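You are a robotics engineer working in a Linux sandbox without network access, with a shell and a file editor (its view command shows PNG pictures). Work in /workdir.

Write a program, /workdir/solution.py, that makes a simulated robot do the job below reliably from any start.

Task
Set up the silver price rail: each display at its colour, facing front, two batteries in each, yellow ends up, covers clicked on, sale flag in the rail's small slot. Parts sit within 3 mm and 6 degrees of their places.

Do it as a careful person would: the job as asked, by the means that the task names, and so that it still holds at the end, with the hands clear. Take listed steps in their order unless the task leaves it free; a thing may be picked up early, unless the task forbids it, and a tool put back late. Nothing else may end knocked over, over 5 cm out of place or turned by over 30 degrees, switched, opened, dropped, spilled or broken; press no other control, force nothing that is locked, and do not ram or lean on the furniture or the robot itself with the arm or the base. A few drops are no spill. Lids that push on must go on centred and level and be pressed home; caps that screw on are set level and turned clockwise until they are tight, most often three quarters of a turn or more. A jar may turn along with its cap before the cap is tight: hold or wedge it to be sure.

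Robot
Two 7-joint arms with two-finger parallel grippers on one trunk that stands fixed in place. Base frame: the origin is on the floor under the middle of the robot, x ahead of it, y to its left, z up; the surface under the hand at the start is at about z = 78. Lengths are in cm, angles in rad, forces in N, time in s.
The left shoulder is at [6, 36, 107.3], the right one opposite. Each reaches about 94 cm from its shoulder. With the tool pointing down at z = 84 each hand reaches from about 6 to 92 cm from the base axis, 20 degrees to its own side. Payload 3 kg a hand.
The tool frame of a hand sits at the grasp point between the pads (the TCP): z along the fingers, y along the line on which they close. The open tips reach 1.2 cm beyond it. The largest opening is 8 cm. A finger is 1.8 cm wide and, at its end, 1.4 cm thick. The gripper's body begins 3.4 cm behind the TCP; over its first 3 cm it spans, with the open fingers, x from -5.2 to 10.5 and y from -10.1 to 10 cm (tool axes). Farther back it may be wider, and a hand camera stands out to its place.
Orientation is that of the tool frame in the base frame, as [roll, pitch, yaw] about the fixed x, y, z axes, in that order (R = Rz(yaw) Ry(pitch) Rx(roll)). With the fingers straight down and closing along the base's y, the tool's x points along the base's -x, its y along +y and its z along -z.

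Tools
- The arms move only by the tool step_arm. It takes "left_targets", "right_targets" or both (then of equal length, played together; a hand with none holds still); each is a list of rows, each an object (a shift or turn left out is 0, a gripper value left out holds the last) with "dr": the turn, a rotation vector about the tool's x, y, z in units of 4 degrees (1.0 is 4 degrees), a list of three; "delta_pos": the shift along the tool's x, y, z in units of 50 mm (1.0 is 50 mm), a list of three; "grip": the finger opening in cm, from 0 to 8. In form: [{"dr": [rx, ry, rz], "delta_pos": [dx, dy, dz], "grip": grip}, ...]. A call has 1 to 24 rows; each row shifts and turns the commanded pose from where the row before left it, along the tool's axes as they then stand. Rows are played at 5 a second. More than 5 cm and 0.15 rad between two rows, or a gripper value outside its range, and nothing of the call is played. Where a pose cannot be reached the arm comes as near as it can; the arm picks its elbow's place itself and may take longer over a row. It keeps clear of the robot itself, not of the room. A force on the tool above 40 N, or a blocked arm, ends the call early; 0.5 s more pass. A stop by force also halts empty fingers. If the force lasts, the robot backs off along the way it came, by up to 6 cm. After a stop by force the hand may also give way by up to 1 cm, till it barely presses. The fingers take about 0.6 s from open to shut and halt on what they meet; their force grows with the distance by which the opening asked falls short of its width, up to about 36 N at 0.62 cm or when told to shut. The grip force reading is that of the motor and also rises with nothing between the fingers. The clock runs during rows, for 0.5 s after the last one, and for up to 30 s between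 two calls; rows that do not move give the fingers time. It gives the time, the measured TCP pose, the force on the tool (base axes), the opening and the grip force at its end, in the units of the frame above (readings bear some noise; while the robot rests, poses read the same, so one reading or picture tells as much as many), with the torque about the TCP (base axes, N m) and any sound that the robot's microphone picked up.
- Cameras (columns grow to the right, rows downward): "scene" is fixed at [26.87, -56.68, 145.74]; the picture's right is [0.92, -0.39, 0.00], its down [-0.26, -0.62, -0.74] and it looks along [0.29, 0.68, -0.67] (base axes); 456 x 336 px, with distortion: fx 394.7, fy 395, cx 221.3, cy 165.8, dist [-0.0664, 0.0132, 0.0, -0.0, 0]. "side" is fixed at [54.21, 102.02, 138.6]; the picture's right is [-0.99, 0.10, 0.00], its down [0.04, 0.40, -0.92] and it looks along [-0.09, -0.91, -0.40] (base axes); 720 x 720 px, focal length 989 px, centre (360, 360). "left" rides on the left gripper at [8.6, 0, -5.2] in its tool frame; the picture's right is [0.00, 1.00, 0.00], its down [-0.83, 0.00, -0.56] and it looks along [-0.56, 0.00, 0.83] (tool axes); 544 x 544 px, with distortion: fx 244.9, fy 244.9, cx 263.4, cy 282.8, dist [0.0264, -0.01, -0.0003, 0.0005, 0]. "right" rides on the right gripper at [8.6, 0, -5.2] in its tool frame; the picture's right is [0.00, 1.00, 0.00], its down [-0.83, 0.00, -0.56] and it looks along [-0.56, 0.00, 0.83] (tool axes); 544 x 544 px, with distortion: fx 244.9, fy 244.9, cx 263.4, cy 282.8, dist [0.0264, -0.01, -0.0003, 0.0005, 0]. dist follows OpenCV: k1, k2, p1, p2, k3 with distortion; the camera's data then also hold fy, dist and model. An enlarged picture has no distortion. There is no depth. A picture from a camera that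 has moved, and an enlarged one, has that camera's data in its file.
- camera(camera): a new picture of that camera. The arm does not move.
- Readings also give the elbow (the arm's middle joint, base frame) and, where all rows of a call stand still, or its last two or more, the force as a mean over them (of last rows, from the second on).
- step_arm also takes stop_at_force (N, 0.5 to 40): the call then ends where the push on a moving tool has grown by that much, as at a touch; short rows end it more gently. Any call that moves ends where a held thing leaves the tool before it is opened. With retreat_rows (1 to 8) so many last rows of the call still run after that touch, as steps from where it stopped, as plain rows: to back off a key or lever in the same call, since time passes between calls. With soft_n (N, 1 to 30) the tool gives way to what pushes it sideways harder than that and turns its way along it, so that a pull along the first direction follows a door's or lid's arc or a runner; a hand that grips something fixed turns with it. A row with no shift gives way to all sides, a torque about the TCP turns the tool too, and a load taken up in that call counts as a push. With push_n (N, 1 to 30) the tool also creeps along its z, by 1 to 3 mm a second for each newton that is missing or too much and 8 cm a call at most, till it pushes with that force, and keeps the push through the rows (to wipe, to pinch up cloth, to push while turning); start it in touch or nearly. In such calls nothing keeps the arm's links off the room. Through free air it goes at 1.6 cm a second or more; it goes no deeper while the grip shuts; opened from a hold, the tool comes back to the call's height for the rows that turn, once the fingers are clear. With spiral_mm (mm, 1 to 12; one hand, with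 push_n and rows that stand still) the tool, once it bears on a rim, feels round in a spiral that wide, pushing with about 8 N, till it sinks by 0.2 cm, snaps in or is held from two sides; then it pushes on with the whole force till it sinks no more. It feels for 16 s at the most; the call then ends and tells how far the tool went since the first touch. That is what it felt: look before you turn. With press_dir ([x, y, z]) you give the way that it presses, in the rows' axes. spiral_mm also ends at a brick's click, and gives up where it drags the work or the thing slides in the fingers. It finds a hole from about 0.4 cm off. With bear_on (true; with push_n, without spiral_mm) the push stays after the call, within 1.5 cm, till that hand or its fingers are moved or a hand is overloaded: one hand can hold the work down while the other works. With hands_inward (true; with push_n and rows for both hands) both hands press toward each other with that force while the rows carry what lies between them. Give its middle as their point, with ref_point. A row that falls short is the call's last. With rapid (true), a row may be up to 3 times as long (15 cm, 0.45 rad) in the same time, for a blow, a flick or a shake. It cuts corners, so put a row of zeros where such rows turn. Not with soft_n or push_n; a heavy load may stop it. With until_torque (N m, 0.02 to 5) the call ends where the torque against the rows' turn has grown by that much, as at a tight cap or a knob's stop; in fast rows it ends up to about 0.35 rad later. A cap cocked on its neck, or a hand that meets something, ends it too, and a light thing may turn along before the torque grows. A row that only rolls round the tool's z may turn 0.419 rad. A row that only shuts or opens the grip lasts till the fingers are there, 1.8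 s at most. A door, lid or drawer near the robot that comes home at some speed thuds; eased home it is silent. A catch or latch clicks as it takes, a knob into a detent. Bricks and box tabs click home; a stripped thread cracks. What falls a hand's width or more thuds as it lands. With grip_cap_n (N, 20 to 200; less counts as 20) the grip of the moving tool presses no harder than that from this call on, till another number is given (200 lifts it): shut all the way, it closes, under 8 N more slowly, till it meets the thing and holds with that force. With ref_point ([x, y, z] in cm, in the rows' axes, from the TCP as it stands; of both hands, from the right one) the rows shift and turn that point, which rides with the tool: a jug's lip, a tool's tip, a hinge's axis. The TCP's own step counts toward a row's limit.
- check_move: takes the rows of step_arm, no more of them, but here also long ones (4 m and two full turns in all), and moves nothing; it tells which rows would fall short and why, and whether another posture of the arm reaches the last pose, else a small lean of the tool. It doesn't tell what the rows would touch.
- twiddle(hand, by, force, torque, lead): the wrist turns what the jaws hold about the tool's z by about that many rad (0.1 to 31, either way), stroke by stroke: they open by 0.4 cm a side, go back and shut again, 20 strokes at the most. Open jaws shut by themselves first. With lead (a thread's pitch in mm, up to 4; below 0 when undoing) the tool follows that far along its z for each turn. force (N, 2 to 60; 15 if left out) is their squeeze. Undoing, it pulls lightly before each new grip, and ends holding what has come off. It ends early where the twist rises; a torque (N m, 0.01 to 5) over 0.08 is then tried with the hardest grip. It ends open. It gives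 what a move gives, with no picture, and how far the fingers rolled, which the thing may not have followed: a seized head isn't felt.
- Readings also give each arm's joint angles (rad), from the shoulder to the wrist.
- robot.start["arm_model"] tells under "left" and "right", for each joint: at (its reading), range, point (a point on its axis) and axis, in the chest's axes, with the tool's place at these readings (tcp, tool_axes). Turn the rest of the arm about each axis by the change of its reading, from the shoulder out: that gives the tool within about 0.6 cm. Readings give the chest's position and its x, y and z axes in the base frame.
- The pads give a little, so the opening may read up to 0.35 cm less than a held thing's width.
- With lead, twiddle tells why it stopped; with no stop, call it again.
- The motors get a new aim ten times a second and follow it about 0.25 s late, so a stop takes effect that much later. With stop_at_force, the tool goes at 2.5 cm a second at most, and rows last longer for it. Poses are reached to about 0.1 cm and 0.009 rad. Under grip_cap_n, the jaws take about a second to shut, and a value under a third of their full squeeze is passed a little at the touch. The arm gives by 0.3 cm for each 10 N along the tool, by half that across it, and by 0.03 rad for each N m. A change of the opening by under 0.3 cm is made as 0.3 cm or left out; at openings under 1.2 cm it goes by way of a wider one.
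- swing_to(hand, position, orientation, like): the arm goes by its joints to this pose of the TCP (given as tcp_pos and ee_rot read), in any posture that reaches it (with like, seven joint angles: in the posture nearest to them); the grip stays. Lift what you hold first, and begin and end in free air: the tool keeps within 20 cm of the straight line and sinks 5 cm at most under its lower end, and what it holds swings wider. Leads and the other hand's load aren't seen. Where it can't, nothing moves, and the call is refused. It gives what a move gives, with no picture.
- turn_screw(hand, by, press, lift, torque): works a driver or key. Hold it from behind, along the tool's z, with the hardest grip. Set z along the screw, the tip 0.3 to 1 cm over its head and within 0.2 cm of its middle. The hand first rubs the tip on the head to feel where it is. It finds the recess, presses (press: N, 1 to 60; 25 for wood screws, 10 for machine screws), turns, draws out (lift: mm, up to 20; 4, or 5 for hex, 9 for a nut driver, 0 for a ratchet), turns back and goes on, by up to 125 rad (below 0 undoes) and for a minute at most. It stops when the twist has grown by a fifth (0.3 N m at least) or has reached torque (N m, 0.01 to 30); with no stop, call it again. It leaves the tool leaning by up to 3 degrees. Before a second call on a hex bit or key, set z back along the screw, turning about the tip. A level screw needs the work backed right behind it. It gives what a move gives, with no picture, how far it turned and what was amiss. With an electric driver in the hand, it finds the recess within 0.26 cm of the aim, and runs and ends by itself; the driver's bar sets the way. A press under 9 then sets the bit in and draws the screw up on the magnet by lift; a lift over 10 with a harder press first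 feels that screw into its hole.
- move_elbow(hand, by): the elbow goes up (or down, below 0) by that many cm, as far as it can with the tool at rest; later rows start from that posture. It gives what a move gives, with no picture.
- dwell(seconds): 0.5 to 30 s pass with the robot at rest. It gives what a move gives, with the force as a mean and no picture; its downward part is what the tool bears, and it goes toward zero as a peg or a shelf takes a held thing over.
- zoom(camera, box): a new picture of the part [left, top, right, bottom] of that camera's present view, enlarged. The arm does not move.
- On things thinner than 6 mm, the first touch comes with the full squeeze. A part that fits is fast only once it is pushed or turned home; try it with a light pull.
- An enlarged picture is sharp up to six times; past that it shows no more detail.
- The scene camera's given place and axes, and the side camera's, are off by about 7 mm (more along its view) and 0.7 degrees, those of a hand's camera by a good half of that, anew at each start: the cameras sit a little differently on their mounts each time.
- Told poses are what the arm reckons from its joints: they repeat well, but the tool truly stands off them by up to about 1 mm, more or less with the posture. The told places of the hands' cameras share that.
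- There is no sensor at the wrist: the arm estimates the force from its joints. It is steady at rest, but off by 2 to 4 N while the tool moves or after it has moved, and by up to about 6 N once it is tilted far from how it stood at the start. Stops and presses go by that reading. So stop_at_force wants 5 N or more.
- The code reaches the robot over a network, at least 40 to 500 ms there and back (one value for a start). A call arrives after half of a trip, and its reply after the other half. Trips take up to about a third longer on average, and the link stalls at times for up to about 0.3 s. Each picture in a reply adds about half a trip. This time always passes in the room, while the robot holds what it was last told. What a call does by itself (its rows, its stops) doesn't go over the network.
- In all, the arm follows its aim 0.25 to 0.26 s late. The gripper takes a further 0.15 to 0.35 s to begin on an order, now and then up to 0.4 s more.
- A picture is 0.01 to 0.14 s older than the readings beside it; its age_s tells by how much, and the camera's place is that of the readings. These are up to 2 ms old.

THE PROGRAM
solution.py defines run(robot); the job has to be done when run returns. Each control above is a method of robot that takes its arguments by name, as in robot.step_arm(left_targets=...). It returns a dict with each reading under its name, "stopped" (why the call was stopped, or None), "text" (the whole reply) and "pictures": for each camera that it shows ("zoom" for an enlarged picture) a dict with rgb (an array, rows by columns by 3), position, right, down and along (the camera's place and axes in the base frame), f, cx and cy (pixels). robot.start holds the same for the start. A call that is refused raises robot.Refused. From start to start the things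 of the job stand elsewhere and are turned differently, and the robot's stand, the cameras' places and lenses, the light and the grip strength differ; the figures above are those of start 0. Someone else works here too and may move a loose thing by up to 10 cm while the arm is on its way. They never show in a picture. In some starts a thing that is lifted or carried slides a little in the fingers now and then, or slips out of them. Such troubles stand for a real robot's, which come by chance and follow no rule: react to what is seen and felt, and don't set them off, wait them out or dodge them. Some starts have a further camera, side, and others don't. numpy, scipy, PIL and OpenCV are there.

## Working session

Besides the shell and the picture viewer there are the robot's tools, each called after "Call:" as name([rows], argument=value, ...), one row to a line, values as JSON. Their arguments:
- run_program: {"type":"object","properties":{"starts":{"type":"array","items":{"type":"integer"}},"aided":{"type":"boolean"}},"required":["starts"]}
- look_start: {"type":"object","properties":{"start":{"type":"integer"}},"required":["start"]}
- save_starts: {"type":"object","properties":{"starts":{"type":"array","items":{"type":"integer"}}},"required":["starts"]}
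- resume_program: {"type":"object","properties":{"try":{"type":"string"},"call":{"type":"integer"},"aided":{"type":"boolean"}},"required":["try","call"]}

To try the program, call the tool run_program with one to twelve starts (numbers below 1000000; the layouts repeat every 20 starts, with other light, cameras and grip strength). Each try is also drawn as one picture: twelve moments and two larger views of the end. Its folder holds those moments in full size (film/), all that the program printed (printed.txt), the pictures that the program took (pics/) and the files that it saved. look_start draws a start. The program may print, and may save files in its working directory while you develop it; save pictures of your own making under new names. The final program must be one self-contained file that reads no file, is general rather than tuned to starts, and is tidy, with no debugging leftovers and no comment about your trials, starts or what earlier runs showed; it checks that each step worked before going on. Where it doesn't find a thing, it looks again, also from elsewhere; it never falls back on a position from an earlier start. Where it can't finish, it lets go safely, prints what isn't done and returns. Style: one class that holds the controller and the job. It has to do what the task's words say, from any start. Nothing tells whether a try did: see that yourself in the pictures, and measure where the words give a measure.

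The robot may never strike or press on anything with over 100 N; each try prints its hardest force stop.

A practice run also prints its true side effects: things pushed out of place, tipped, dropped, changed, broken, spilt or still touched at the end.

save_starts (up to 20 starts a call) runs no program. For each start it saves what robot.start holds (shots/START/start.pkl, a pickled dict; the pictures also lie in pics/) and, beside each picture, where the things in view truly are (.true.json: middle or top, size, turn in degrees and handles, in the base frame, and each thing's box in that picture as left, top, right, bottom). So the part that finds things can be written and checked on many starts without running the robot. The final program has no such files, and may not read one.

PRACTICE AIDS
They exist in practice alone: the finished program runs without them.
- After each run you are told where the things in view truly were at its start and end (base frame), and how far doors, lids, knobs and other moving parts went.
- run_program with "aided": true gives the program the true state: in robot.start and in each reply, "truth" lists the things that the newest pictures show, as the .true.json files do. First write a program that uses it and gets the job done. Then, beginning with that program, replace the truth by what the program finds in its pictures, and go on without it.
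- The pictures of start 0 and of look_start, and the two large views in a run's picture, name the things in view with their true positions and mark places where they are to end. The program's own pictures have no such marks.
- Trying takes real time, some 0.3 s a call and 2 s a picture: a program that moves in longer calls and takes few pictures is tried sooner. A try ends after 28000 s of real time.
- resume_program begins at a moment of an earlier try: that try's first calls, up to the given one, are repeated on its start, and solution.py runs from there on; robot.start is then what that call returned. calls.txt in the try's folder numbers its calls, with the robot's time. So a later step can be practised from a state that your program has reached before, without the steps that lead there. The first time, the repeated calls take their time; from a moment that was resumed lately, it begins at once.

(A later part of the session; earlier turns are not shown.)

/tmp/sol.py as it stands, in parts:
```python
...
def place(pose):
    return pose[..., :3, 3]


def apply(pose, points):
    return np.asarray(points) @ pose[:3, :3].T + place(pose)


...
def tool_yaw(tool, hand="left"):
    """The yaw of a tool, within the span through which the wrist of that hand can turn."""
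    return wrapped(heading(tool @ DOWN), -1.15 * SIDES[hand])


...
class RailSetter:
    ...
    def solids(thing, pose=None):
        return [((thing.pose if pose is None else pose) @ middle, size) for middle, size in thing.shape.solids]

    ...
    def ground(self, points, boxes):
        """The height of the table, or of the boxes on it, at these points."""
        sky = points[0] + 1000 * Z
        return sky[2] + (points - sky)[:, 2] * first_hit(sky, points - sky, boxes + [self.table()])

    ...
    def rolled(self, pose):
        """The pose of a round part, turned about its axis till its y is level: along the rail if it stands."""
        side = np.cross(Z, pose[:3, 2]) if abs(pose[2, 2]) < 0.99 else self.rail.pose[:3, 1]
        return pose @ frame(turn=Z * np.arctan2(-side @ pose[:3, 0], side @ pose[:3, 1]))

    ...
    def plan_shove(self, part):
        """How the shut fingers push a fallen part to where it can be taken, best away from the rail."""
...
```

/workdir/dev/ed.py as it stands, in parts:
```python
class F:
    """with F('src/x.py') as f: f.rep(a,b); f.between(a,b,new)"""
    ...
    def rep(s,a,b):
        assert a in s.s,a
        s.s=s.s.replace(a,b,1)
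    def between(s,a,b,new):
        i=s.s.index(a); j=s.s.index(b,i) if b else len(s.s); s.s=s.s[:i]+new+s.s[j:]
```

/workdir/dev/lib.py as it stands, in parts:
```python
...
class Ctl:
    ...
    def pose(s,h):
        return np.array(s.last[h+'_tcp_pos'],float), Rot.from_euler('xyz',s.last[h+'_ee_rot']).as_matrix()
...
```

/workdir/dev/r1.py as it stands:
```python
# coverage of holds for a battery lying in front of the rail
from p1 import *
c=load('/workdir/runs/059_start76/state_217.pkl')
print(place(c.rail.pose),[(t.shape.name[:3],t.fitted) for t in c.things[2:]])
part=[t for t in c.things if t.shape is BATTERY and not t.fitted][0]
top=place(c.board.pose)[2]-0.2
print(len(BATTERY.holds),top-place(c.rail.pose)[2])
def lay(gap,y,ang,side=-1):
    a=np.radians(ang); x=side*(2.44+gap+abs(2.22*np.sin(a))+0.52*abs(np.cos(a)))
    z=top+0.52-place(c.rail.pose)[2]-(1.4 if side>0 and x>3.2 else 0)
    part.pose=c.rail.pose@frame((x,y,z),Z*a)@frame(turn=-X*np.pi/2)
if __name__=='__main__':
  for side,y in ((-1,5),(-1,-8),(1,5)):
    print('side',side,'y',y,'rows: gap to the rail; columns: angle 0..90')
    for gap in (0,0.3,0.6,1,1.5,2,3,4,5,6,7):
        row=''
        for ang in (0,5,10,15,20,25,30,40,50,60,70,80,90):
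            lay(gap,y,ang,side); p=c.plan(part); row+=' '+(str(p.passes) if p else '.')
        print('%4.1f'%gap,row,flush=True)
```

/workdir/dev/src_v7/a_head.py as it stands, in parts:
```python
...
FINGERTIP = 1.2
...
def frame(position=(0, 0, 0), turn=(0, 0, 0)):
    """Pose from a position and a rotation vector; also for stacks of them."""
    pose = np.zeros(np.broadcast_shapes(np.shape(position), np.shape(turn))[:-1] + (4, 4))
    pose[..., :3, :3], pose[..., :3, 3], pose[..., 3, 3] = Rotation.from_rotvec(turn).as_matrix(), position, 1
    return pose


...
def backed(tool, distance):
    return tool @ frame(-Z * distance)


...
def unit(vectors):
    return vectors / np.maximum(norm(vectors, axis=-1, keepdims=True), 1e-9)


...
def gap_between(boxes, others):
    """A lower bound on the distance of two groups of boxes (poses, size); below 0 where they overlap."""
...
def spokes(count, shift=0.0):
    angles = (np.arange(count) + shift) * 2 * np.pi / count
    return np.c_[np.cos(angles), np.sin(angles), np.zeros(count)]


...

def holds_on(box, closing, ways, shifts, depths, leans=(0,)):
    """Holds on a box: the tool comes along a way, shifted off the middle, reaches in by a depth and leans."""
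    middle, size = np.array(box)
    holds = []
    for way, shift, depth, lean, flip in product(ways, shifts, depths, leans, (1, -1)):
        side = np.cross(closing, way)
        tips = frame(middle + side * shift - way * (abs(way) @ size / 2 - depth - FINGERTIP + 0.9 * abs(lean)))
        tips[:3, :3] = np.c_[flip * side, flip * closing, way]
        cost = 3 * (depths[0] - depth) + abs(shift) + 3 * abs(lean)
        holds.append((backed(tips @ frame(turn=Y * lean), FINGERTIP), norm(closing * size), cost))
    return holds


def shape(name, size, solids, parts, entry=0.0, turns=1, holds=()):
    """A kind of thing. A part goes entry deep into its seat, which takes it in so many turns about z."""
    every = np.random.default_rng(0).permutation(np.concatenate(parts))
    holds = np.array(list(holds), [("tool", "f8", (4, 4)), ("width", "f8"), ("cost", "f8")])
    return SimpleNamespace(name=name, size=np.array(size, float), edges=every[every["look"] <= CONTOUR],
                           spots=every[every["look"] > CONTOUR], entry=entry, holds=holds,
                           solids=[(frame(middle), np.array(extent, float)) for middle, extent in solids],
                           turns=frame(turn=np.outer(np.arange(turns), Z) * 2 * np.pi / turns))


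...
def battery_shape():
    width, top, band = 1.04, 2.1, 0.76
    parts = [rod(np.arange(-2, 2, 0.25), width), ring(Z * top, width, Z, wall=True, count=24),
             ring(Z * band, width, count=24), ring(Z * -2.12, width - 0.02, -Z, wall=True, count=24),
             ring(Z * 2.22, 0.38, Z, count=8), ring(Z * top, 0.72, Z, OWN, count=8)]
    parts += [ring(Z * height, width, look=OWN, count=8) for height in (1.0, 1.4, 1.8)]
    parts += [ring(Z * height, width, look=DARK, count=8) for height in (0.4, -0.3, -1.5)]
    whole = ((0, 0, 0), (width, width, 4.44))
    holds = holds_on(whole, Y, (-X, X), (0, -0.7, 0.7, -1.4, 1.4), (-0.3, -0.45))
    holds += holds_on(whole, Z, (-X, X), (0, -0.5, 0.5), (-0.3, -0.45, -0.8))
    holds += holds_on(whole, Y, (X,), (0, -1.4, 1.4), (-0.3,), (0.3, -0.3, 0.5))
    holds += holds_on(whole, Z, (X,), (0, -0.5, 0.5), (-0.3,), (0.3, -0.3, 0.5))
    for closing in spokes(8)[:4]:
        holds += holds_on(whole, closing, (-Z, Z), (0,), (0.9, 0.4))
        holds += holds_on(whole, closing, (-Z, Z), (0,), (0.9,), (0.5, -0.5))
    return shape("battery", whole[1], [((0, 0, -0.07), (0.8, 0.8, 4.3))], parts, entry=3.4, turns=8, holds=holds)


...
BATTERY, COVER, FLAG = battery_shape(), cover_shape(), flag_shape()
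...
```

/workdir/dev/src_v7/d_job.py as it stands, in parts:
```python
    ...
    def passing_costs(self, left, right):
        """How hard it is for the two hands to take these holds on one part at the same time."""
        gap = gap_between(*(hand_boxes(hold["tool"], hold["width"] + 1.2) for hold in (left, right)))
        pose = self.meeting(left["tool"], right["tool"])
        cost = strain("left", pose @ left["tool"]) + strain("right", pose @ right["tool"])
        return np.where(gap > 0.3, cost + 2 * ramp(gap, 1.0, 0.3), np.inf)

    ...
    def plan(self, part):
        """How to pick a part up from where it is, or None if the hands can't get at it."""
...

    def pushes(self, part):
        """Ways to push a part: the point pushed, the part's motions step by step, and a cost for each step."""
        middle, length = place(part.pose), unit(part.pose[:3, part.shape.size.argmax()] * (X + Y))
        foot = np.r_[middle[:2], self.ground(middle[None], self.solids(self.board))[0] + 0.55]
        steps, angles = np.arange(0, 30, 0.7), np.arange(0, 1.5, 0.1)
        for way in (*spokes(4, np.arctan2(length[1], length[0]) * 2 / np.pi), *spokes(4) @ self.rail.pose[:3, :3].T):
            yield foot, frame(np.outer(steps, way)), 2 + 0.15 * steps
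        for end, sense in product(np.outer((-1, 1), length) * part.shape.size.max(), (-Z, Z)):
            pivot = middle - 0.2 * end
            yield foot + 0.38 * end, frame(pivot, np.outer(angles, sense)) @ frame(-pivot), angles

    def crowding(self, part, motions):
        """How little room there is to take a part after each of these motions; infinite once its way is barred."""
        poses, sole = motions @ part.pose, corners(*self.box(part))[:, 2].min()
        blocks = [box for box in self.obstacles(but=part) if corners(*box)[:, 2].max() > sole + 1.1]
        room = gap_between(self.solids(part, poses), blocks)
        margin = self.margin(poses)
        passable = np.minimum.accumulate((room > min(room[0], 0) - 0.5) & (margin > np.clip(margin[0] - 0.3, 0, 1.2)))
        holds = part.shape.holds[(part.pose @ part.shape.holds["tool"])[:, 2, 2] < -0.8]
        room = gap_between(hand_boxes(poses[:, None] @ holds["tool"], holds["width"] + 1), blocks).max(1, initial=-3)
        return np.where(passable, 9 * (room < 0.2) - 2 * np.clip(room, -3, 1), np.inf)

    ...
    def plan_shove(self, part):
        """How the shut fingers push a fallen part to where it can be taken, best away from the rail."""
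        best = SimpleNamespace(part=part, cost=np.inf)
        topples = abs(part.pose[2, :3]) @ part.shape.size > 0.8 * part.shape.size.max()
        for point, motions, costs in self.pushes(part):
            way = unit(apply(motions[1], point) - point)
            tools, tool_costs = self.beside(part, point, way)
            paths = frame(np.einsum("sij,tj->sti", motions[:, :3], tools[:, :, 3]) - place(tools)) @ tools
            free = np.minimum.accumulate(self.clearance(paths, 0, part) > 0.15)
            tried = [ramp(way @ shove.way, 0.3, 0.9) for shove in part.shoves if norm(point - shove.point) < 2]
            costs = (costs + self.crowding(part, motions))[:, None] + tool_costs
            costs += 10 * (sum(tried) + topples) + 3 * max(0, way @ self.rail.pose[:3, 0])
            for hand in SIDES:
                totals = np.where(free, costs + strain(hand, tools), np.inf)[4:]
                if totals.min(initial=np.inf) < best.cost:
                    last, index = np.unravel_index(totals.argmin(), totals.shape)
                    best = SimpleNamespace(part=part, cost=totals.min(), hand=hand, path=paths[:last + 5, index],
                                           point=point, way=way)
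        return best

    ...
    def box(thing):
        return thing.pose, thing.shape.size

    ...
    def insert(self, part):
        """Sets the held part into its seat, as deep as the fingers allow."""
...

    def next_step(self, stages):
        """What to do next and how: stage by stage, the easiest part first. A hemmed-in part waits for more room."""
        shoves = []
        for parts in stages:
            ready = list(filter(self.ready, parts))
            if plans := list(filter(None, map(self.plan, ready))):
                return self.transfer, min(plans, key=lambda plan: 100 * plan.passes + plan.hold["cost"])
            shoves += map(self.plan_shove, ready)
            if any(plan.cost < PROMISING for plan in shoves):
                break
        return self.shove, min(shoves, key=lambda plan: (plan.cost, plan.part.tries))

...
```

```bash
cd /workdir/dev; cat > r3.py <<'E'
from r1 import *
Ri=inv(c.rail.pose)
for gap,y,ang in ((0,6.5,-25),(0,6.5,-17),(0,5,-10),(0,5,-5),(0,5,0),(0,-8,0),(0.5,5,0),(1,5,0),(1,5,35),(0,5,45),(2,5,40)):
    lay(gap,y,ang); part.pose=c.rolled(part.pose); part.shoves=[]
    print('gap',gap,'ang',ang,'at',place(Ri@part.pose))
    for k in range(3):
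        t0=time.time(); p=c.plan_shove(part)
        if p.cost==np.inf: print('   none'); break
        a,b=Ri@p.path[0],Ri@p.path[-1]
        print('   c%.1f'%p.cost,p.hand,'point',apply(Ri,p.point)[:2],'way',p.way[:2],'tool',place(a),'>',place(b)[:2],'z',a[:3,2],'yaw %.2f'%tool_yaw(a),'t%.1f'%(time.time()-t0))
        part.shoves.append(p)
E
python3 r3.py
```

```text
[67.41 10.93 80.91] [('dis', np.True_), ('dis', np.True_), ('dis', np.True_), ('sal', np.True_), ('bat', np.True_), ('bat', False), ('bat', np.True_), ('bat', np.True_), ('bat', False), ('bat', np.True_), ('cov', False), ('cov', False), ('cov', False)]
176 -1.6628837959930252
gap 0 ang -25 at [-3.85  6.5  -1.14]
   c13.2 left point [-4.56  4.97] way [ 0.93 -0.38] tool [-6.58  5.65  0.33] > [-5.41  4.36] z [ 0.3  -0.   -0.96] yaw 0.00 t4.8
   c23.2 left point [-4.56  4.97] way [ 0.93 -0.38] tool [-6.58  5.65  0.33] > [-5.41  4.36] z [ 0.3  -0.   -0.96] yaw 0.00 t4.8
   c33.2 left point [-4.56  4.97] way [ 0.93 -0.38] tool [-6.58  5.65  0.33] > [-5.41  4.36] z [ 0.3  -0.   -0.96] yaw 0.00 t4.9
gap 0 ang -17 at [-3.59  6.5  -1.14]
   c4.9 right point [-3.59  6.5 ] way [-0.  1.] tool [-3.94  2.3   0.33] > [-3.94 14.2 ] z [ 0.3  -0.   -0.96] yaw -3.14 t4.8
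   c13.2 left point [-4.08  4.89] way [ 0.97 -0.24] tool [-6.47  5.4   0.33] > [-5.46  4.33] z [ 0.3  -0.   -0.96] yaw 0.00 t4.8
   c14.9 right point [-3.59  6.5 ] way [-0.  1.] tool [-3.94  2.3   0.33] > [-3.94 14.2 ] z [ 0.3  -0.   -0.96] yaw -3.14 t4.7
gap 0 ang -10 at [-3.34  5.   -1.14]
   none
gap 0 ang -5 at [-3.15  5.   -1.14]
   none
gap 0 ang 0 at [-2.96  5.   -1.14]
   c5.6 right point [-2.96  5.  ] way [-0.  1.] tool [-3.91  0.8   0.33] > [-3.91  3.6 ] z [ 0.3  -0.   -0.96] yaw -3.14 t4.8
   c6.8 left point [-2.96  5.  ] way [ 0. -1.] tool [-3.91  8.9   0.33] > [-3.91  6.1 ] z [ 0.3  -0.   -0.96] yaw -3.14 t4.7
   c15.6 right point [-2.96  5.  ] way [-0.  1.] tool [-3.91  0.8   0.33] > [-3.91  3.6 ] z [ 0.3  -0.   -0.96] yaw -3.14 t4.8
gap 0 ang 0 at [-2.96 -8.   -1.14]
   c14.9 right point [-2.96 -8.  ] way [ 0. -1.] tool [-3.91 -4.1   0.34] > [-3.91 -6.9 ] z [ 0.3  -0.   -0.96] yaw -3.14 t4.8
   c24.9 right point [-2.96 -8.  ] way [ 0. -1.] tool [-3.91 -4.1   0.34] > [-3.91 -6.9 ] z [ 0.3  -0.   -0.96] yaw -3.14 t4.8
   c34.9 right point [-2.96 -8.  ] way [ 0. -1.] tool [-3.91 -4.1   0.34] > [-3.91 -6.9 ] z [ 0.3  -0.   -0.96] yaw -3.14 t4.9
gap 0.5 ang 0 at [-3.46  5.   -1.14]
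   c4.1 right point [-3.46  5.  ] way [-0.  1.] tool [-3.81  0.8   0.33] > [-3.81  3.6 ] z [ 0.3  -0.   -0.96] yaw -3.14 t4.7
   c5.4 left point [-3.46  5.  ] way [ 0. -1.] tool [-3.81  8.9   0.33] > [-3.81  5.4 ] z [ 0.3  -0.   -0.96] yaw -3.14 t5.0
   c14.1 right point [-3.46  5.  ] way [-0.  1.] tool [-3.81  0.8   0.33] > [-3.81  3.6 ] z [ 0.3  -0.   -0.96] yaw -3.14 t5.2
gap 1 ang 0 at [-3.96  5.   -1.14]
   c17.2 right point [-3.96  6.69] way [ 1.   -0.05] tool [-5.98  6.76  0.42] > [-4.79  7.34] z [ 0.43 -0.   -0.9 ] yaw -3.14 t5.1
   c27.2 right point [-3.96  6.69] way [ 1.   -0.05] tool [-5.98  6.76  0.42] > [-4.79  7.34] z [ 0.43 -0.   -0.9 ] yaw -3.14 t5.3
   c37.2 right point [-3.96  6.69] way [ 1.   -0.05] tool [-5.98  6.76  0.42] > [-4.79  7.34] z [ 0.43 -0.   -0.9 ] yaw -3.14 t5.4
gap 1 ang 35 at [-5.14  5.   -1.14]
   c2.3 left point [-6.11  6.38] way [0.85 0.53] tool [-7.89  5.27  0.09] > [-6.76  6.93] z [-0. -0. -1.] yaw 0.00 t5.0
   c2.6 left point [-6.11  6.38] way [-0.79 -0.61] tool [-4.26  8.22  0.42] > [-6.56  7.74] z [ 0.43 -0.   -0.9 ] yaw -3.14 t5.0
   c4.2 right point [-4.17  3.62] way [0.79 0.61] tool [-6.59  2.15  0.42] > [-4.4   2.24] z [ 0.43 -0.   -0.9 ] yaw -3.14 t5.1
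gap 0 ang 45 at [-4.38  5.   -1.14]
   c4.2 left point [-4.38  5.  ] way [-0.  1.] tool [-5.33  2.3   0.33] > [-5.33 14.9 ] z [ 0.3  -0.   -0.96] yaw 0.00 t5.8
   c14.2 left point [-4.38  5.  ] way [-0.  1.] tool [-5.33  2.3   0.33] > [-5.33 14.9 ] z [ 0.3  -0.   -0.96] yaw 0.00 t5.5
   c18.1 left point [-4.38  5.  ] way [ 0. -1.] tool [-5.33  8.6   0.33] > [ -5.33 -12.4 ] z [ 0.3  -0.   -0.96] yaw 0.00 t5.6
gap 2 ang 40 at [-6.27  5.   -1.14]
   c-0.6 left point [-7.35  6.29] way [-0.73 -0.68] tool [-5.51  8.33  0.33] > [-7.08  8.09] z [ 0.3  -0.   -0.96] yaw 0.00 t5.0
   c0.9 left point [-7.35  6.29] way [0.8 0.6] tool [-9.26  4.84  0.09] > [-8.78  6.19] z [-0. -0. -1.] yaw 0.00 t5.1
   c1.7 left point [-5.18  3.71] way [0.73 0.68] tool [-7.29  2.08  0.33] > [-5.85  2.18] z [ 0.3  -0.   -0.96] yaw 0.00 t5.0
```

```bash
cd /workdir/runs; for d in 05[3-9]_*; do grep -h "shove@" $d/printed.txt | tr ';' '\n' | grep -B1 -A1 "shove@" | sed "s/^/$d /" | sed 's/nofit [a-z]* M[0-9]* [0-9.]*//g' | cut -c1-170; done | grep -v -- " --$" | head -130
```

```text
053_start7 cL0- NOPLAN shove@0 [64.67 18.02]>[62.   18.62] l z[ 0.  0. -1.] refind@8 [-11.9  13.6  -0.6] up1.0
053_start7  cL1
054_start0 cL0- NOPLAN shove@0 [55.77  7.47]>[53.6   8.12] l z[ 0.  0. -1.] refind@8 [-10.5   3.2  -0.5] up-1.0
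054_start0  cL0- NOPLAN shove@20 [53.83 18.3 ]>[51.7  18.84] l z[ 0.  0. -1.] refind@28 [-12.3  13.9  -0.4] up-0.0
054_start0  cL1 pass@47 ok pass@60 ok
054_start0  cL0- NOPLAN shove@95 [54.78  1.17]>[51.64  0.28] l z[ 0.  0. -1.] refind@103 [-12.4   3.2  -0.5] up-1.0
054_start0  cR1 pass@122 ok
056_start32  bL0- SLIP@294 z102.91 pass@292 FAILED refind@295 [-9.6 -9.2 -2.1] up-0.0
056_start32  bL0- NOPLAN shove@307 NOWAY refind@307 [-9.6 -9.  -1.8] up-0.0
056_start32  bL1 pass@326 ok pass@339 ok
056_start35  bL1
056_start35  bR0- NOPLAN shove@244 [ 64.2 -17.8]>[ 64.31 -19.52] l z[ 0.3   0.   -0.96] refind@253 [ -5.9 -25.3  -0.1] up-0.4
056_start35  bR0- NOPLAN shove@268 [ 62.94 -10.51]>[ 61.04 -10.49] r z[ 0.  0. -1.] refind@276 [ -7.6 -13.7  -1. ] up-0.0
056_start35  bR0- NOPLAN shove@301 [58.23 -7.53]>[58.23 -4.03] r z[ 0.  0. -1.] refind@305 [ -6.1 -24.3  -1. ] up0.0
056_start35  bR0-  nograsp@321 refind@322 [ -9.2 -11.7  -1.3] up-0.3
056_start35  bR0- NOPLAN shove@334 [61.32 -5.93]>[60.17 -5.59] r z[ 0.3   0.   -0.96] refind@342 [ -8.3 -13.9  -1. ] up-0.0
056_start35  bR0- NOPLAN shove@354 [ 61.52 -21.57]>[ 63.58 -20.44] l z[ 0.3   0.   -0.96] refind@367 [ -6.1 -23.8  -1. ] up0.0
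056_start35  bR0- NOPLAN shove@384 [59.26 -4.03]>[55.37 -4.  ] r z[ 0.  0. -1.] refind@390 [-10.2 -11.5  -1.3] up-0.3
056_start35  bR0- NOPLAN shove@402 [60.87 -5.61]>[58.61 -5.5 ] r z[ 0.3   0.   -0.96] refind@410 [ -8.8 -14.1  -1. ] up-0.0
056_start35  bR1 pass@429 ok pass@443 ok
056_start35  bR0- NOPLAN shove@470 [ 61.67 -21.07]>[61.65 -9.87] l z[ 0.3   0.   -0.96] refind@479 [ -6.1 -21.7  -1. ] up0.0
056_start35  bR0- SLIP@503 z95.45 pass@501 FAILED refind@504 [-9.3 -8.9 -1.9] up-0.0
056_start35  bR1 pass@523 ok pass@536 ok
056_start35  bR0- NOPLAN shove@564 [ 61.06 -18.66]>[61.03 -6.06] r z[ 0.3   0.   -0.96] refind@569 [ -6.  -20.6  -1. ] up0.0
056_start35  bR0- NOPLAN shove@581 [ 61.16 -11.3 ]>[ 61.17 -17.6 ] r z[ 0.3   0.   -0.96] refind@589 [ -7.5 -24.1  -1. ] up-0.0
056_start35  bR0- NOPLAN shove@601 NOWAY refind@601 [ -7.5 -24.1  -1. ] up-0.0
056_start35  bR0- NOPLAN shove@613 NOWAY refind@613 [ -7.5 -24.1  -1. ] up0.0
056_start35  
056_start35  cL0- DROP@717 [-7. 13. 11.] refind@718 [-10.   13.7  -0.6] up1.0
056_start35  cL0- NOPLAN shove@730 [61.29 -8.16]>[61.25 18.44] r z[ 0.3   0.   -0.96] refind@742 [-5.4 17.9 -0.5] up1.0
056_start35  cL1
056_start35  cL0- NOPLAN shove@782 [59.87 23.02]>[57.19 23.58] l z[ 0.  0. -1.] refind@790 [-11.5  13.5  -0.6] up1.0
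056_start35  cL1
056_start37  cL0- DROP@361 [-6. 13. 11.] refind@362 [-7.8 13.3 -0.5] up1.0
056_start37  cL0- NOPLAN shove@374 [52.1  21.08]>[46.81 21.26] l z[ 0.3   0.   -0.96] refind@382 [-11.5  14.1  -0.5] up1.0
056_start37  cL1
056_start39  bL1 pass@295 ok
056_start39  bR0- NOPLAN shove@323 [ 50.98 -14.67]>[ 52.   -15.74] r z[ 0.3   0.   -0.96] refind@333 [ -3.7 -24.6  -0.9] up-0.0
056_start39  bR0- NOPLAN shove@347 [53.48 -9.67]>[ 53.49 -12.47] l z[ 0.3   0.   -0.96] refind@357 [ -3.6 -25.4  -1. ] up-0.0
056_start39  bR0-  nograsp@378 refind@379 [ -3.6 -25.4  -1. ] up-0.0
056_start39  cL1
056_start39  cL0- NOPLAN shove@566 [50.88 16.96]>[47.1  17.32] l z[ 0.  0. -1.] refind@572 [-8.8  2.6 -0.9] up1.0
056_start39  cL0- NOPLAN shove@584 [51.29 10.28]>[45.85 10.35] l z[ 0.3   0.   -0.96] STOP@589  stop)
056_start39  the commanded pose is now the measured one refind@590 [-9.6  3.3 -0.5] up1.0
056_start39  cL0- NOPLAN shove@602 [50.18 14.37]>[47.38 14.36] l z[ 0.  0. -1.] refind@610 [-12.1   3.3  -0.5] up1.0
056_start39  cL1
056_start43  dR0- DROP@120 [-8. -6. 15.] refind@121 [-9.9 -6.5  0.8] up0.4
056_start43  dR0- NOPLAN shove@133 [51.76 -0.24]>[48.77  0.68] r z[ 0.  0. -1.] refind@141 [-10.4  -6.8   1. ] up0.5
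056_start43  dR0- NOPLAN shove@153 [40.48 -6.33]>[41.42 -3.43] r z[ 0.  0. -1.] refind@161 [-9.7 -6.3  0.8] up0.4
056_start43  dL0- NOPLAN shove@173 [47.82  2.09]>[47.82 -0.71] l z[ 0.  0. -1.] refind@185 [-8.8 -7.7  0.7] up0.4
056_start43  dR0- NOPLAN shove@197 [48.69  0.71]>[48.69 -2.09] l z[ 0.  0. -1.] refind@205 [-8.1 -9.1  0.8] up0.4
056_start43  dR0- NOPLAN shove@221 [ 52.72 -15.27]>[ 51.34 -12.84] r z[ 0.  0. -1.] refind@229 [-8.3 -8.3 -0.3] up0.0
056_start43  dR0- NOPLAN shove@241 [ 51.45 -13.54]>[ 50.49 -10.91] r z[ 0.  0. -1.] refind@249 [-8.8 -6.4 -0.3] up-0.0
056_start43  dL0- NOPLAN shove@261 [46.83  2.12]>[47.71 -0.54] l z[ 0.  0. -1.] refind@271 [-8.7 -7.2 -0.3] up-0.0
056_start43  
056_start53  dL0- DROP@126 [-4.  0. 16.] refind@127 [-5.8 -2.3  2. ] up1.0
056_start53  dL0- NOPLAN shove@139 [39.85  5.13]>[42.43  2.86] l z[ 0.  0. -1.] refind@147 [-3.7 -2.3  2. ] up0.8
056_start53  dL0- NOPLAN shove@159 [48.26  0.9 ]>[48.26  3.7 ] r z[ 0.43 -0.   -0.9 ] refind@170 [-3.8 -0.7  1.9] up0.8
056_start53  dR0- NOPLAN shove@185 [48.15 18.08]>[48.15 15.28] r z[ 0.43 -0.   -0.9 ] refind@196 [-4.  -2.2  1.7] up0.7
056_start53  dL0- NOPLAN shove@209 [47.7  16.54]>[47.65 13.74] l z[ 0.3  -0.   -0.96] refind@221 [-4.1 -3.7  1.7] up0.7
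056_start53  dL0- NOPLAN shove@233 [48.06 15.03]>[48.06 12.23] l z[ 0.3  -0.   -0.96] refind@241 [-4.5 -5.5  1.5] up0.6
056_start53  dR0- NOPLAN shove@255 [47.05 -2.37]>[47.05  0.43] r z[ 0.3  -0.   -0.96] refind@265 [-4.4 -4.2  1.5] up0.6
056_start53  dL0- NOPLAN shove@279 [47.72 14.54]>[47.71 11.74] l z[ 0.3  -0.   -0.96] refind@289 [-4.9 -5.9  1.3] up0.6
056_start53  
056_start54  bL1 pass@296 ok
056_start54  bR0- NOPLAN shove@325 [ 68.16 -11.69]>[ 66.46 -11.17] r z[ 0.  0. -1.] refind@337 [ -5.1 -14.2  -0.8] up-0.0
056_start54  bR0- NOPLAN shove@349 [ 67.4  -11.18]>[67.4  -8.38] r z[ 0.  0. -1.] refind@357 [ -5.5 -12.4  -0.8] up-0.0
056_start54  bL1 pass@376 ok
056_start54  sR0- DROP@516 [ -0. -21.  20.] refind@517 [ -5.7 -16.4  -1. ] up-0.0
056_start54  sR0- NOPLAN shove@530 [ 68.15 -17.77]>[61.95  8.82] r z[ 0.3   0.   -0.96] refind@538 [ -5.9 -15.4  -1.1] up-0.0
056_start54  sR0- NOPLAN shove@562 [ 67.88 -16.77]>[61.54 11.93] r z[ 0.3   0.   -0.96] refind@570 [ -5.9 -15.4  -1.1] up-0.0
056_start54  sR0- NOPLAN shove@594 [ 67.87 -16.76]>[61.55 11.95] r z[ 0.3   0.   -0.96] refind@602 [ -5.8 -15.3  -1.1] up-0.0
056_start54  sR0- NOPLAN shove@630 [ 67.87 -16.63]>[61.6  12.09] r z[ 0.3   0.   -0.96] refind@638 [ -5.9 -14.9  -1.1] up-0.0
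056_start54  sR0- NOPLAN shove@662 [ 67.79 -16.22]>[61.52 12.5 ] r z[ 0.3   0.   -0.96] refind@670 [ -5.9 -14.9  -1.1] up-0.0
056_start54  sR0- NOPLAN shove@694 [ 67.77 -16.21]>[61.57 12.53] r z[ 0.3   0.   -0.96] refind@702 [ -5.9 -14.9  -1.1] up-0.0
056_start54  sR0- NOPLAN shove@726 [ 67.78 -16.22]>[61.54 12.51] r z[ 0.3   0.   -0.96] refind@734 [ -6.  -14.3  -1.1] up-0.0
056_start54  
057_start43  sR1
057_start43  dR0- shove@156 c3.3 [-14.6 -11.3]>[ -8.  -12.1] r z-1.00 refind@164 [-8.8 -5.7 -0.3] up-0.0
057_start43  dL1 pass@189 ok pass@202 ok 
058_start61  cL1
058_start61  cL0- shove@299 c-0.4 [ -8.6 -19.4]>[ -9.9 -12. ] r z-1.00 refind@309 [-16.4  17.   -0.5] up1.0
058_start61  cL1
058_start65  cL1  refind@261 [0. 0. 0.] up1.0
058_start65  cL0- shove@291 c1.7 [-11.4  -3.2]>[-11.6   1. ] l z-1.00 refind@299 [-15.   -8.3  -0.5] up1.0
058_start65  cL0- MOVED cover [3. 0.]  nograsp@337 refind@337 [-15.   -8.3  -0.5] up1.0
058_start67  sR1
058_start67  bR0- shove@357 c18.5 [6.9 8.8]>[  6.9 -13.6] l z-1.00 refind@370 [-14.4 -17.    0.9] up1.0
058_start67  bL1
059_start68  cL0- DROP@184 [-8. 15. 11.] refind@185 [-10.2  15.2  -0.6] up1.0
059_start68  cL0- shove@197 c-1.5 [-7.4 18.3]>[-10.   19.1] l z-1.00 refind@205 [-11.7  15.1  -0.6] up1.0
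059_start68  cL1
059_start68  cR1
059_start68  dL0- shove@356 c29.7 [-4.7  4.9]>[-4.7  2.1] l z-0.96 refind@366 [-3.9 -4.4  1.6] up0.8
059_start68  dL0- shove@378 c29.7 [-4.6  3.4]>[-4.7  0.6] l z-0.96 refind@386 [-4.1 -6.   1.5] up0.7
059_start68  dR0- shove@398 c20.3 [ -4.7 -13.8]>[ -4.7 -11. ] r z-0.90 refind@409 [-4.3 -4.6  1.6] up0.6
059_start68  dL0- shove@423 c38.5 [-4.7  3.2]>[-4.7  0.4] l z-0.96 refind@435 [-4.6 -6.1  1.3] up0.6
059_start68  dL0- shove@447 c15.9 [ -5.6 -13.9]>[-5.6  8.5] r z-0.96 refind@457 [-4.6 14.8  1.2] up0.6
059_start68  dL0- shove@473 c2.7 [-5.5  7. ]>[-5.5  9.8] l z-0.96 refind@481 [-4.7 16.1  1.2] up0.6
059_start68  dL0- shove@493 c14.0 [-5.  23.9]>[-5.  21.1] l z-0.96 refind@501 [-5.1 14.5  1.1] up0.6
059_start68  dL0- shove@513 c11.5 [-5.5  6.7]>[-5.5  9.5] l z-0.96 refind@521 [-5.2 15.9  1. ] up0.5
059_start68  dL0- shove@533 c23.4 [-5.2 22.5]>[-5.2 19.7] l z-1.00 refind@541 [-6.1 14.3  0.6] up0.4
059_start68  dL0- shove@553 c13.8 [-5.5 22.1]>[-6.6 13. ] l z-0.96 refind@559 [-6.4 14.   0.4] up0.4
059_start68  dL0- shove@573 c13.5 [-5.5 21.8]>[-6.6 14.8] l z-0.96 refind@579 [-6.4 14.   0.4] up0.4
059_start68  
059_start69  sR1
059_start69  cR0- shove@334 c3.7 [-17.9   9. ]>[-17.2   4.9] l z-0.96 refind@334 [-15.7   3.   -0.5] up1.0
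059_start69  cL0- shove@346 c3.9 [-17.8   9.1]>[-17.2   5.7] l z-0.96 refind@356 [-16.5   0.3  -0.4] up1.0
059_start69  dR0- pass@377 ok SLIP@392 z104.46 pass@390 FAILED refind@393 [-8.5  7.3 -0.5] up-0.0
059_start69  bL1
059_start69  bR0- shove@506 c0.2 [ -4.4 -15.5]>[ -6.4 -17.2] r z-0.96 refind@516 [ -3.8 -18.6  -1. ] up0.0
059_start69  bL1 pass@540 ok pass@553 ok
059_start70  cL1
059_start70  cL0- shove@277 c-0.1 [ -6.5 -11.9]>[ -9.7 -12.9] l z-1.00 refind@285 [-11.1  -8.    1. ] up0.9
059_start70  cL0- shove@309 c0.6 [-6.9 -8. ]>[-9.7 -8. ] l z-1.00 refind@317 [-11.9  -8.    0.9] up0.9
059_start70  cL1
059_start70  dL0- shove@354 c1.9 [-14.5  -5.2]>[-10.1  -7.1] l z-1.00 refind@362 [-7.6 -1.2 -0.4] up-0.0
059_start70  dL2 pass@381 ok pass@394 ok
059_start72  dL1
059_start72  dL0- shove@112 c0.2 [-5.2  5.2]>[-8.3  3.6] l z-0.96 refind@120 [-11.8   8.7  -0.3] up-0.0
059_start72  dR1 pass@141 ok pass@154 ok
059_start73  sL2
059_start73  dL0- shove@388 c4.1 [-5.5 -0.5]>[-5.6  9.3] l z-0.96 refind@396 [-4.8 15.7  1.2] up0.6
059_start73  dL0- shove@408 c2.8 [-5.7  7.9]>[-5.7 10.7] l z-0.96 refind@416 [-4.7 17.   1.2] up0.6
059_start73  dL0- shove@428 c13.8 [-5.  24.4]>[-5.  21.6] l z-0.96 refind@436 [-4.9 15.7  1.1] up0.6
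059_start73  dL0- shove@448 c24.9 [-4.8 21.5]>[-4.8 18.7] l z-0.96 refind@456 [-5.  13.3  1.1] up0.5
059_start73  dL0- shove@468 c1.8 [-5.3  5.5]>[-5.3  9. ] l z-0.96 refind@476 [-5.  15.5  1.1] up0.5
059_start73  dL0- shove@488 c12.9 [-5.9  7.7]>[-5.9 10.5] l z-0.96 refind@496 [-4.9 16.8  1.2] up0.6
059_start73  dL0- shove@508 c34.2 [-5.1 24.2]>[-5.1 21.4] l z-0.96 refind@516 [-5.  15.5  1.1] up0.5
059_start73  dL0- shove@528 c22.9 [-5.9  7.7]>[-5.9 10.5] l z-0.96 refind@536 [-4.9 16.8  1.2] up0.6
```

```bash
cd /workdir/runs; grep -ho "b[LR][0-9]*- [^;]*refind@[0-9]* \[[^]]*\] up[-0-9.]*" 0[3-5]*/printed.txt | grep -E "DROP|SLIP" | sed -E 's/.*(DROP|SLIP)@[0-9]+ (z[0-9.]+|\[[^]]*\]).*refind@[0-9]+ /\1 \2 -> /' | sort | awk '{printf "%s | ", $0} NR%3==0 {print ""}' | head -50; echo; grep -ho "[dbcs][LR][0-9]*-* [^;]*SLIP@[0-9]* z[0-9.]*" 0[2-5]*/printed.txt | grep -v DROP | sed -E 's/^(.).*SLIP@[0-9]+ /\1 /' | sort | tr '\n' ',' 
```

```text
DROP [ -5. -13.  13.] -> [ -6.1 -14.4   0.8] up1.0 | DROP [ -5. -13.  13.] -> [ -6.5 -15.5   0.5] up1.0 | DROP [ -5. -19.  13.] -> [ -5.9 -20.9   0.7] up1.0 | 
DROP [ -6. -12.  13.] -> [ -6.2 -13.2   0.5] up1.0 | DROP [ -6. -15.  13.] -> [ -4.8 -14.7  -0.8] up-0.0 | DROP [ -6. -15.  13.] -> [ -7.  -16.6   0.6] up1.0 | 
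DROP [ -6. -21.  13.] -> [ -8.1 -24.1   2.5] up1.0 | DROP [ -7. -14.  13.] -> [ -8.  -16.5   2.6] up1.0 | DROP [ -7. -16.  13.] -> [ -8.5 -18.7   2.4] up1.0 | 
DROP [ -7. -16.  13.] -> [ -8.6 -18.8   2.7] up1.0 | DROP [ -7. -21.  13.] -> [ -6.3 -20.4   0.9] up1.0 | DROP [ -7. -21.  13.] -> [ -8.4 -23.7   2.5] up1.0 | 
DROP [ -8. -13.  13.] -> [ -9.7 -12.4  -1. ] up-0.0 | DROP [ -8. -18.  13.] -> [ -6.  -14.2  -1. ] up-0.0 | DROP [ -8. -19.  13.] -> [ -8.6 -19.    2.5] up1.0 | 
DROP [ -8. -19.  15.] -> [ -2.6 -19.5  -1. ] up-0.0 | DROP [ -8. -23.  13.] -> [ -3.7 -24.6  -0.9] up-0.0 | DROP [ -8. -23.  13.] -> [ -5.7 -24.2  -0.7] up-0.0 | 
DROP [ -8. -23.  15.] -> [ -8.3 -23.9   2.4] up1.0 | DROP [ -8. -24.  13.] -> [ -5.  -23.5  -0.9] up-0.0 | DROP [ -8. -24.  13.] -> [ -5.9 -25.3  -0.2] up-0.4 | 
DROP [ -8. -24.  13.] -> [ -9.1 -25.4   2.3] up1.0 | DROP [ -9. -14.  13.] -> [ -8.7 -11.9  -1.3] up-0.3 | DROP [ -9. -14.  13.] -> [ -8.9 -14.6   0.8] up1.0 | 
DROP [ -9. -16.  13.] -> [ -8.7 -12.3  -1.2] up-0.4 | DROP [ -9. -17.  10.] -> [ -9.3 -16.9   1.1] up1.0 | DROP [ -9. -17.  10.] -> [ -9.5 -17.    1. ] up1.0 | 
DROP [ -9. -17.  12.] -> [ -3.8 -18.8  -1.1] up-0.0 | DROP [ -9. -17.  13.] -> [-12.9 -19.1   1. ] up-0.0 | DROP [ -9. -17.  14.] -> [ -9.4 -16.2   1.6] up0.9 | 
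DROP [ -9. -20.  15.] -> [ -8.7 -19.8   2.4] up1.0 | DROP [ -9. -22.  11.] -> [ -9.5 -21.5   1.1] up1.0 | DROP [ -9. -22.  12.] -> [ -9.5 -21.6   1.1] up1.0 | 
DROP [ -9. -26.  10.] -> [ -9.5 -26.    1.1] up1.0 | DROP [ -9. -26.  12.] -> [ -9.5 -26.1   1.1] up1.0 | DROP [ -9. -26.  13.] -> [ -9.4 -26.    1.1] up1.0 | 
DROP [-10. -12.  13.] -> [-11.1 -11.4  -0.9] up-0.0 | DROP [-10. -12.  13.] -> [-11.2 -11.5  -1. ] up-0.0 | DROP [-10. -19.  13.] -> [-11.1 -20.7   2.5] up1.0 | 
DROP [-10. -22.  10.] -> [ -9.4 -21.5   1.1] up1.0 | DROP [-10. -26.  12.] -> [ -9.6 -26.1   1.1] up1.0 | DROP [-11.  -7.  13.] -> [-8.5 -8.5 -1. ] up-0.0 | 
DROP [-11.  -9.  13.] -> [-8.6 -7.6 -1.8] up-0.0 | DROP [-11. -15.  13.] -> [-11.7 -17.2   2.5] up1.0 | DROP [-11. -20.  13.] -> [-14.  -19.8   0.9] up-0.0 | 
DROP [-12. -16.  13.] -> [-13.  -18.5   2.6] up1.0 | DROP [-12. -16.  13.] -> [-13.3 -18.9   2.7] up1.0 | DROP [-12. -18.  15.] -> [-13.1 -19.6   2.4] up1.0 | 
DROP [-12. -21.  13.] -> [-12.5 -22.5   2.5] up1.0 | DROP [-13. -13.  13.] -> [-14.7 -18.9   0.9] up-0.0 | DROP [-13. -13.  15.] -> [-13.8 -15.6   2.6] up1.0 | 
DROP [-13. -14.  13.] -> [ -8.8 -12.9  -0.8] up-0.0 | DROP [-13. -14.  13.] -> [-14.1 -15.6   2.5] up1.0 | DROP [-13. -17.  13.] -> [-12.6 -21.4   0.9] up0.0 | 
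DROP [-13. -17.  13.] -> [-14.  -20.4   2.7] up1.0 | DROP [-14. -16.  13.] -> [-16.7 -13.   -1.1] up-0.0 | DROP [-14. -17.   9.] -> [-14.4 -16.9   1.1] up1.0 | 
DROP [-14. -17.  10.] -> [-14.3 -12.7   0.5] up-0.8 | DROP [-14. -17.  13.] -> [-14.1 -18.8   1.1] up0.0 | DROP [-14. -17.  13.] -> [-15.2 -12.9  -0.9] up0.0 | 
DROP [-14. -17.  13.] -> [-21.3 -12.2  -2.4] up-0.0 | DROP [-14. -20.  13.] -> [-11.  -19.4   0.7] up-0.0 | DROP [-14. -21.  12.] -> [-14.4 -21.3   0.7] up1.0 | 
DROP [-14. -22.  11.] -> [-14.9 -22.1   1.8] up0.9 | DROP [-14. -26.   9.] -> [-14.4 -26.    0.9] up1.0 | DROP [-14. -26.  12.] -> [-14.4 -26.1   1. ] up1.0 | 
DROP [-14. -26.  13.] -> [ -8.8 -29.8  -2.3] up-0.0 | DROP [-15. -17.  12.] -> [-13.1 -18.2   0.8] up0.0 | DROP [-15. -17.  15.] -> [-14.1 -16.3   1.9] up0.9 | 
DROP [-15. -21.   9.] -> [-14.7 -21.5   0.9] up1.0 | DROP [-15. -21.  12.] -> [-14.9 -21.9   1.7] up0.9 | DROP [-15. -22.  12.] -> [-15.3 -21.6   1.8] up0.9 | 
DROP [-15. -26.  10.] -> [-13.7 -24.4   0.8] up-0.0 | DROP [-15. -26.  14.] -> [-14.5 -25.9   0.6] up1.0 | DROP [-5. -8. 13.] -> [-6.2 -9.7  0.8] up1.0 | 
DROP [-7. -9. 13.] -> [ -7.6 -10.7   1. ] up1.0 | DROP [-7. -9. 13.] -> [-10.6 -11.3  -1. ] up0.0 | DROP [-7. -9. 13.] -> [-6.2 -7.9 -1. ] up-0.0 | 
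SLIP z102.91 -> [-9.6 -9.2 -2.1] up-0.0 | SLIP z86.06 -> [ -9.6 -21.5   1.1] up1.0 | SLIP z86.28 -> [-14.7 -26.    1.1] up1.0 | 
SLIP z86.63 -> [ -9.5 -21.5   1.1] up1.0 | SLIP z87.71 -> [-12.6 -22.4   2.5] up1.0 | SLIP z88.59 -> [ -8.5 -18.6   2.4] up1.0 | 
SLIP z89.24 -> [-13.2 -19.5   2.4] up1.0 | SLIP z91.29 -> [-14.5 -26.1   1.1] up1.0 | SLIP z93.61 -> [-7.2 -9.9  0.8] up1.0 | 
SLIP z93.69 -> [ -9.4 -26.    1. ] up1.0 | SLIP z93.74 -> [ -9.6 -18.8   0.8] up-0.0 | SLIP z93.78 -> [ -8.  -12.6   0.9] up1.0 | 
SLIP z95.45 -> [-9.3 -8.9 -1.9] up-0.0 | SLIP z95.78 -> [-4.  -0.5  0.5] up0.8 | SLIP z95.84 -> [-11.8 -16.5   2.6] up1.0 | 
SLIP z95.96 -> [ -6.6 -12.5   0.6] up1.0 | SLIP z99.74 -> [-7.2 -8.5 -1.1] up-0.0 | 
b z102.91,b z86.06,b z86.28,b z86.63,b z87.05,b z87.21,b z87.71,b z88.06,b z88.1,b z88.21,b z88.59,b z89.03,b z89.24,b z91.29,b z92.29,b z92.78,b z93.61,b z93.65,b z93.67,b z93.69,b z93.69,b z93.73,b z93.74,b z93.74,b z93.78,b z93.87,b z95.45,b z95.78,b z95.84,b z95.96,b z99.74,c z84.84,c z89.4,c z91.81,c z91.94,c z92.11,c z92.15,c z92.6,d z104.46,d z87.47,d z88.05,d z88.25,d z88.75,d z89.32,d z89.41,d z90.43,d z94.8,d z94.94,d z95.39,d z96.15,d z96.3,s z97.66,
```

```bash
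cd /workdir/dev; cat > /tmp/e.py <<'E'
import sys; sys.path.insert(0,'/workdir/dev')
from ed import F
with F('src/a_head.py') as f:
    f.between('def holds_on(','def shape(','''def holds_on(box, closing, ways, shifts, depths, leans=(0,), skews=(0,)):
    """Holds on a box: the tool comes along a way, shifted off the middle, reaches in by a depth, skews and leans."""
    middle, size = np.array(box)
    holds = []
    for way, shift, depth, lean, skew, flip in product(ways, shifts, depths, leans, skews, (1, -1)):
        side = np.cross(closing, way)
        tips = frame(middle + side * shift - way * (abs(way) @ size / 2 - depth - FINGERTIP + 0.9 * abs(lean)))
        tips[:3, :3] = np.c_[flip * side, flip * closing, way]
        tool = backed(tips @ frame(turn=Z * skew) @ frame(turn=Y * lean), FINGERTIP)
        cost = 3 * (depths[0] - depth) + abs(shift) + 3 * abs(lean) + 8 * abs(skew)
        holds.append((tool, norm(closing * size), cost))
    return holds


''')
    f.rep('''    holds += holds_on(whole, Z, (X,), (0, -0.5, 0.5), (-0.3,), (0.3, -0.3, 0.5))
''','''    holds += holds_on(whole, Z, (X,), (0, -0.5, 0.5), (-0.3,), (-0.3, 0.5))
    holds += holds_on(whole, Z, (X,), (0, -0.3, 0.3, -0.6, 0.6), (-0.3,), (0.25,), (0, 0.15, -0.15))
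    holds += holds_on(whole, Z, (X,), (0, -0.3, 0.3), (-0.3,), (0.25,), (0.3, -0.3, 0.45, -0.45))
''')
with F('src/d_job.py') as f:
    f.between('    def pushes(self','    def crowding(','''    def at_rail(self, part):
        return gap_between([self.box(part)], [self.box(self.rail)]) < 3

    def pushes(self, part):
        """Ways to push a part: the point pushed, the part's motions step by step, and a cost for each step."""
        middle, length = place(part.pose), unit(part.pose[:3, part.shape.size.argmax()] * (X + Y))
        foot = np.r_[middle[:2], self.ground(middle[None], self.solids(self.board))[0] + 0.55]
        steps, angles = np.arange(0, 30, 0.7), np.arange(0, 1.5, 0.1)
        for way in (*spokes(4, np.arctan2(length[1], length[0]) * 2 / np.pi), *spokes(4) @ self.rail.pose[:3, :3].T):
            yield foot, frame(np.outer(steps, way)), 2 + 0.15 * steps
        for end, sense in product(np.outer((-1, 1), length) * part.shape.size.max(), (-Z, Z)):
            pivot = middle - 0.2 * end
            yield foot + 0.38 * end, frame(pivot, np.outer(angles, sense)) @ frame(-pivot), angles
        if self.at_rail(part) and self.top(part) > self.top(self.rail) + 1:  # it may be pushed off from over the rail
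            for share in (0, -0.3, 0.3):
                crown = np.r_[middle[:2], self.top(self.rail) + 0.4] + share * length * part.shape.size.max()
                yield crown, frame(np.outer(steps, -self.rail.pose[:3, 0])), 4 * abs(share) + 0.15 * steps - 1

''')
    f.rep('''[:, 2, 2] < -0.8]''','''[:, 2, 2] < -0.7]''')
    f.rep('''        topples = abs(part.pose[2, :3]) @ part.shape.size > 0.8 * part.shape.size.max()
''','''        topples = (abs(part.pose[2, :3]) > 0.95) @ part.shape.size > 0.8 * part.shape.size.max()
''')
    f.rep('''            costs += 10 * (sum(tried) + topples) + 3''','''            costs += 10 * (sum(tried) + topples - int(self.at_rail(part))) + 3''')
    f.between('    def next_step(','            if plans :=','''    def next_step(self, stages):
        """What to do next and how: stage by stage, the easiest part first. A hemmed-in part waits for more room.

        A part that lies at the rail goes before the others, since its room only gets less as they are fitted.
        """
        shoves = []
        for parts, at_rail in product(stages, (True, False)):
            ready = [part for part in parts if self.ready(part) and self.at_rail(part) == at_rail]
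''')
E
python3 /tmp/e.py; cat > r4.py <<'E'
from r1 import *
H=BATTERY.holds; P=c.passing_costs(H[:,None],H); real=c.passing_costs
c.passing_costs=lambda l,r: P if l['tool'].ndim==4 else real(l,r)
for side,y in ((-1,5),(-1,-8),(-1,11)):
    print('side',side,'y',y,'rows: gap to the rail; columns: angle')
    A=(-50,-40,-30,-25,-20,-15,-10,-5,0,5,10,15,20,25,30,40,50,60,70,90); print('    ',' '.join('%3d'%a for a in A))
    for gap in (0,0.15,0.3,0.6,1,1.5,2,3):
        row=''
        for ang in A:
            lay(gap,y,ang,side); p=c.plan(part); row+='  '+(p.hand[0]+str(p.passes) if p else ' .')
        print('%4.1f'%gap+row,flush=True)
E
time python3 r4.py
```

```text
[67.41 10.93 80.91] [('dis', np.True_), ('dis', np.True_), ('dis', np.True_), ('sal', np.True_), ('bat', np.True_), ('bat', False), ('bat', np.True_), ('bat', np.True_), ('bat', False), ('bat', np.True_), ('cov', False), ('cov', False), ('cov', False)]
224 -1.6628837959930252
side -1 y 5 rows: gap to the rail; columns: angle
     -50 -40 -30 -25 -20 -15 -10  -5   0   5  10  15  20  25  30  40  50  60  70  90
 0.0   .   .   .  r3   .   .   .   .   .   .  r3   .   .  r3   .   .   .   .  l2  l2
 0.1   .   .   .   .   .  r3   .   .  r3   .   .   .   .   .   .   .   .  r3  l2  l2
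 0.3   .   .   .   .   .   .   .   .   .   .  r3   .   .   .   .   .   .  r3  l2  l2
 0.6   .   .   .   .   .   .   .   .   .   .  r3   .   .   .   .   .   .  r3  l2  l2
 1.0   .   .   .   .   .   .   .   .  r3   .   .   .   .   .   .   .   .  l2  l2  l2
 1.5   .   .  r3   .  r3  r3  r3  r3  r3  r3  r3  r3  r3   .   .   .   .  l2  l2  l2
 2.0   .   .   .  r3  r3  r3  r3  r3  r3  r3  r3  r3  r3  r3   .   .  r3  l2  l2  l2
 3.0  r1   .  r3  r3  r3  l2  l2  l2  l2  l2  l2  l2  r3  r3  r3  r3  l2  l2  l2  l2
side -1 y -8 rows: gap to the rail; columns: angle
     -50 -40 -30 -25 -20 -15 -10  -5   0   5  10  15  20  25  30  40  50  60  70  90
 0.0   .   .   .  r3   .   .  r3   .  r3   .  r3   .   .  r3   .   .   .   .  l2  l2
 0.1   .   .   .   .   .   .   .   .  r3   .   .   .   .   .   .   .   .   .  l2  l2
 0.3   .   .   .   .   .   .  r3   .  r3   .  r3   .   .   .   .   .   .   .  l2  l2
 0.6   .   .   .   .   .   .  r3   .  r3   .  r3  r3  r3   .   .   .   .   .  l2  l2
 1.0   .   .   .   .   .  r3  r3   .  r3   .  r3  r3   .   .   .   .   .  l2  l2  l2
 1.5   .   .   .   .  r3  r3  r3  r3  r3  r3  r3  r3  r3  r3   .   .   .  l2  l2  l2
 2.0   .   .   .  r3  r3  r3  r3  r3  r3  r3  r3  r3  r3  r3  r3   .   .  l2  l2  l2
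 3.0  r1   .  r3  r3  r3  l2  l2  l2  r3  r3  r3  r3  r3  r3  r3   .  l2  l2  l2  l2
side -1 y 11 rows: gap to the rail; columns: angle
     -50 -40 -30 -25 -20 -15 -10  -5   0   5  10  15  20  25  30  40  50  60  70  90
 0.0   .   .   .  r3   .   .   .   .  r3   .   .   .   .  r3   .   .   .   .  l2  l2
 0.1   .   .   .   .   .   .   .   .   .   .   .   .   .   .   .   .   .  l2  l2  l2
 0.3   .   .   .   .   .   .   .   .  r3   .   .   .   .   .   .   .   .  l2  l2  l2
 0.6   .   .   .   .   .   .   .   .  r3   .   .   .   .   .   .   .   .  l2  l2  l2
 1.0   .   .   .  r3  r3  r3  r3   .  r3   .   .   .  r3  r3   .   .   .  l2  l2  l2
 1.5   .   .   .  r3  r3  r3  r3  r3  r3  r3  r3  r3  r3  r3  r3   .   .  l2  l2  l2
 2.0   .   .  r3  r3  r3  r3  r3  r3  r3  r3  r3  r3  r3  r3  r3   .  l2  l2  l2  l2
 3.0  r1   .  r3  l2  l2  l2  l2  l2  l2  l2  l2  l2  r3  r3  r3   .  l2  l2  l2  l2
real	2m5.353s
user	2m2.002s
sys	0m0.341s
```

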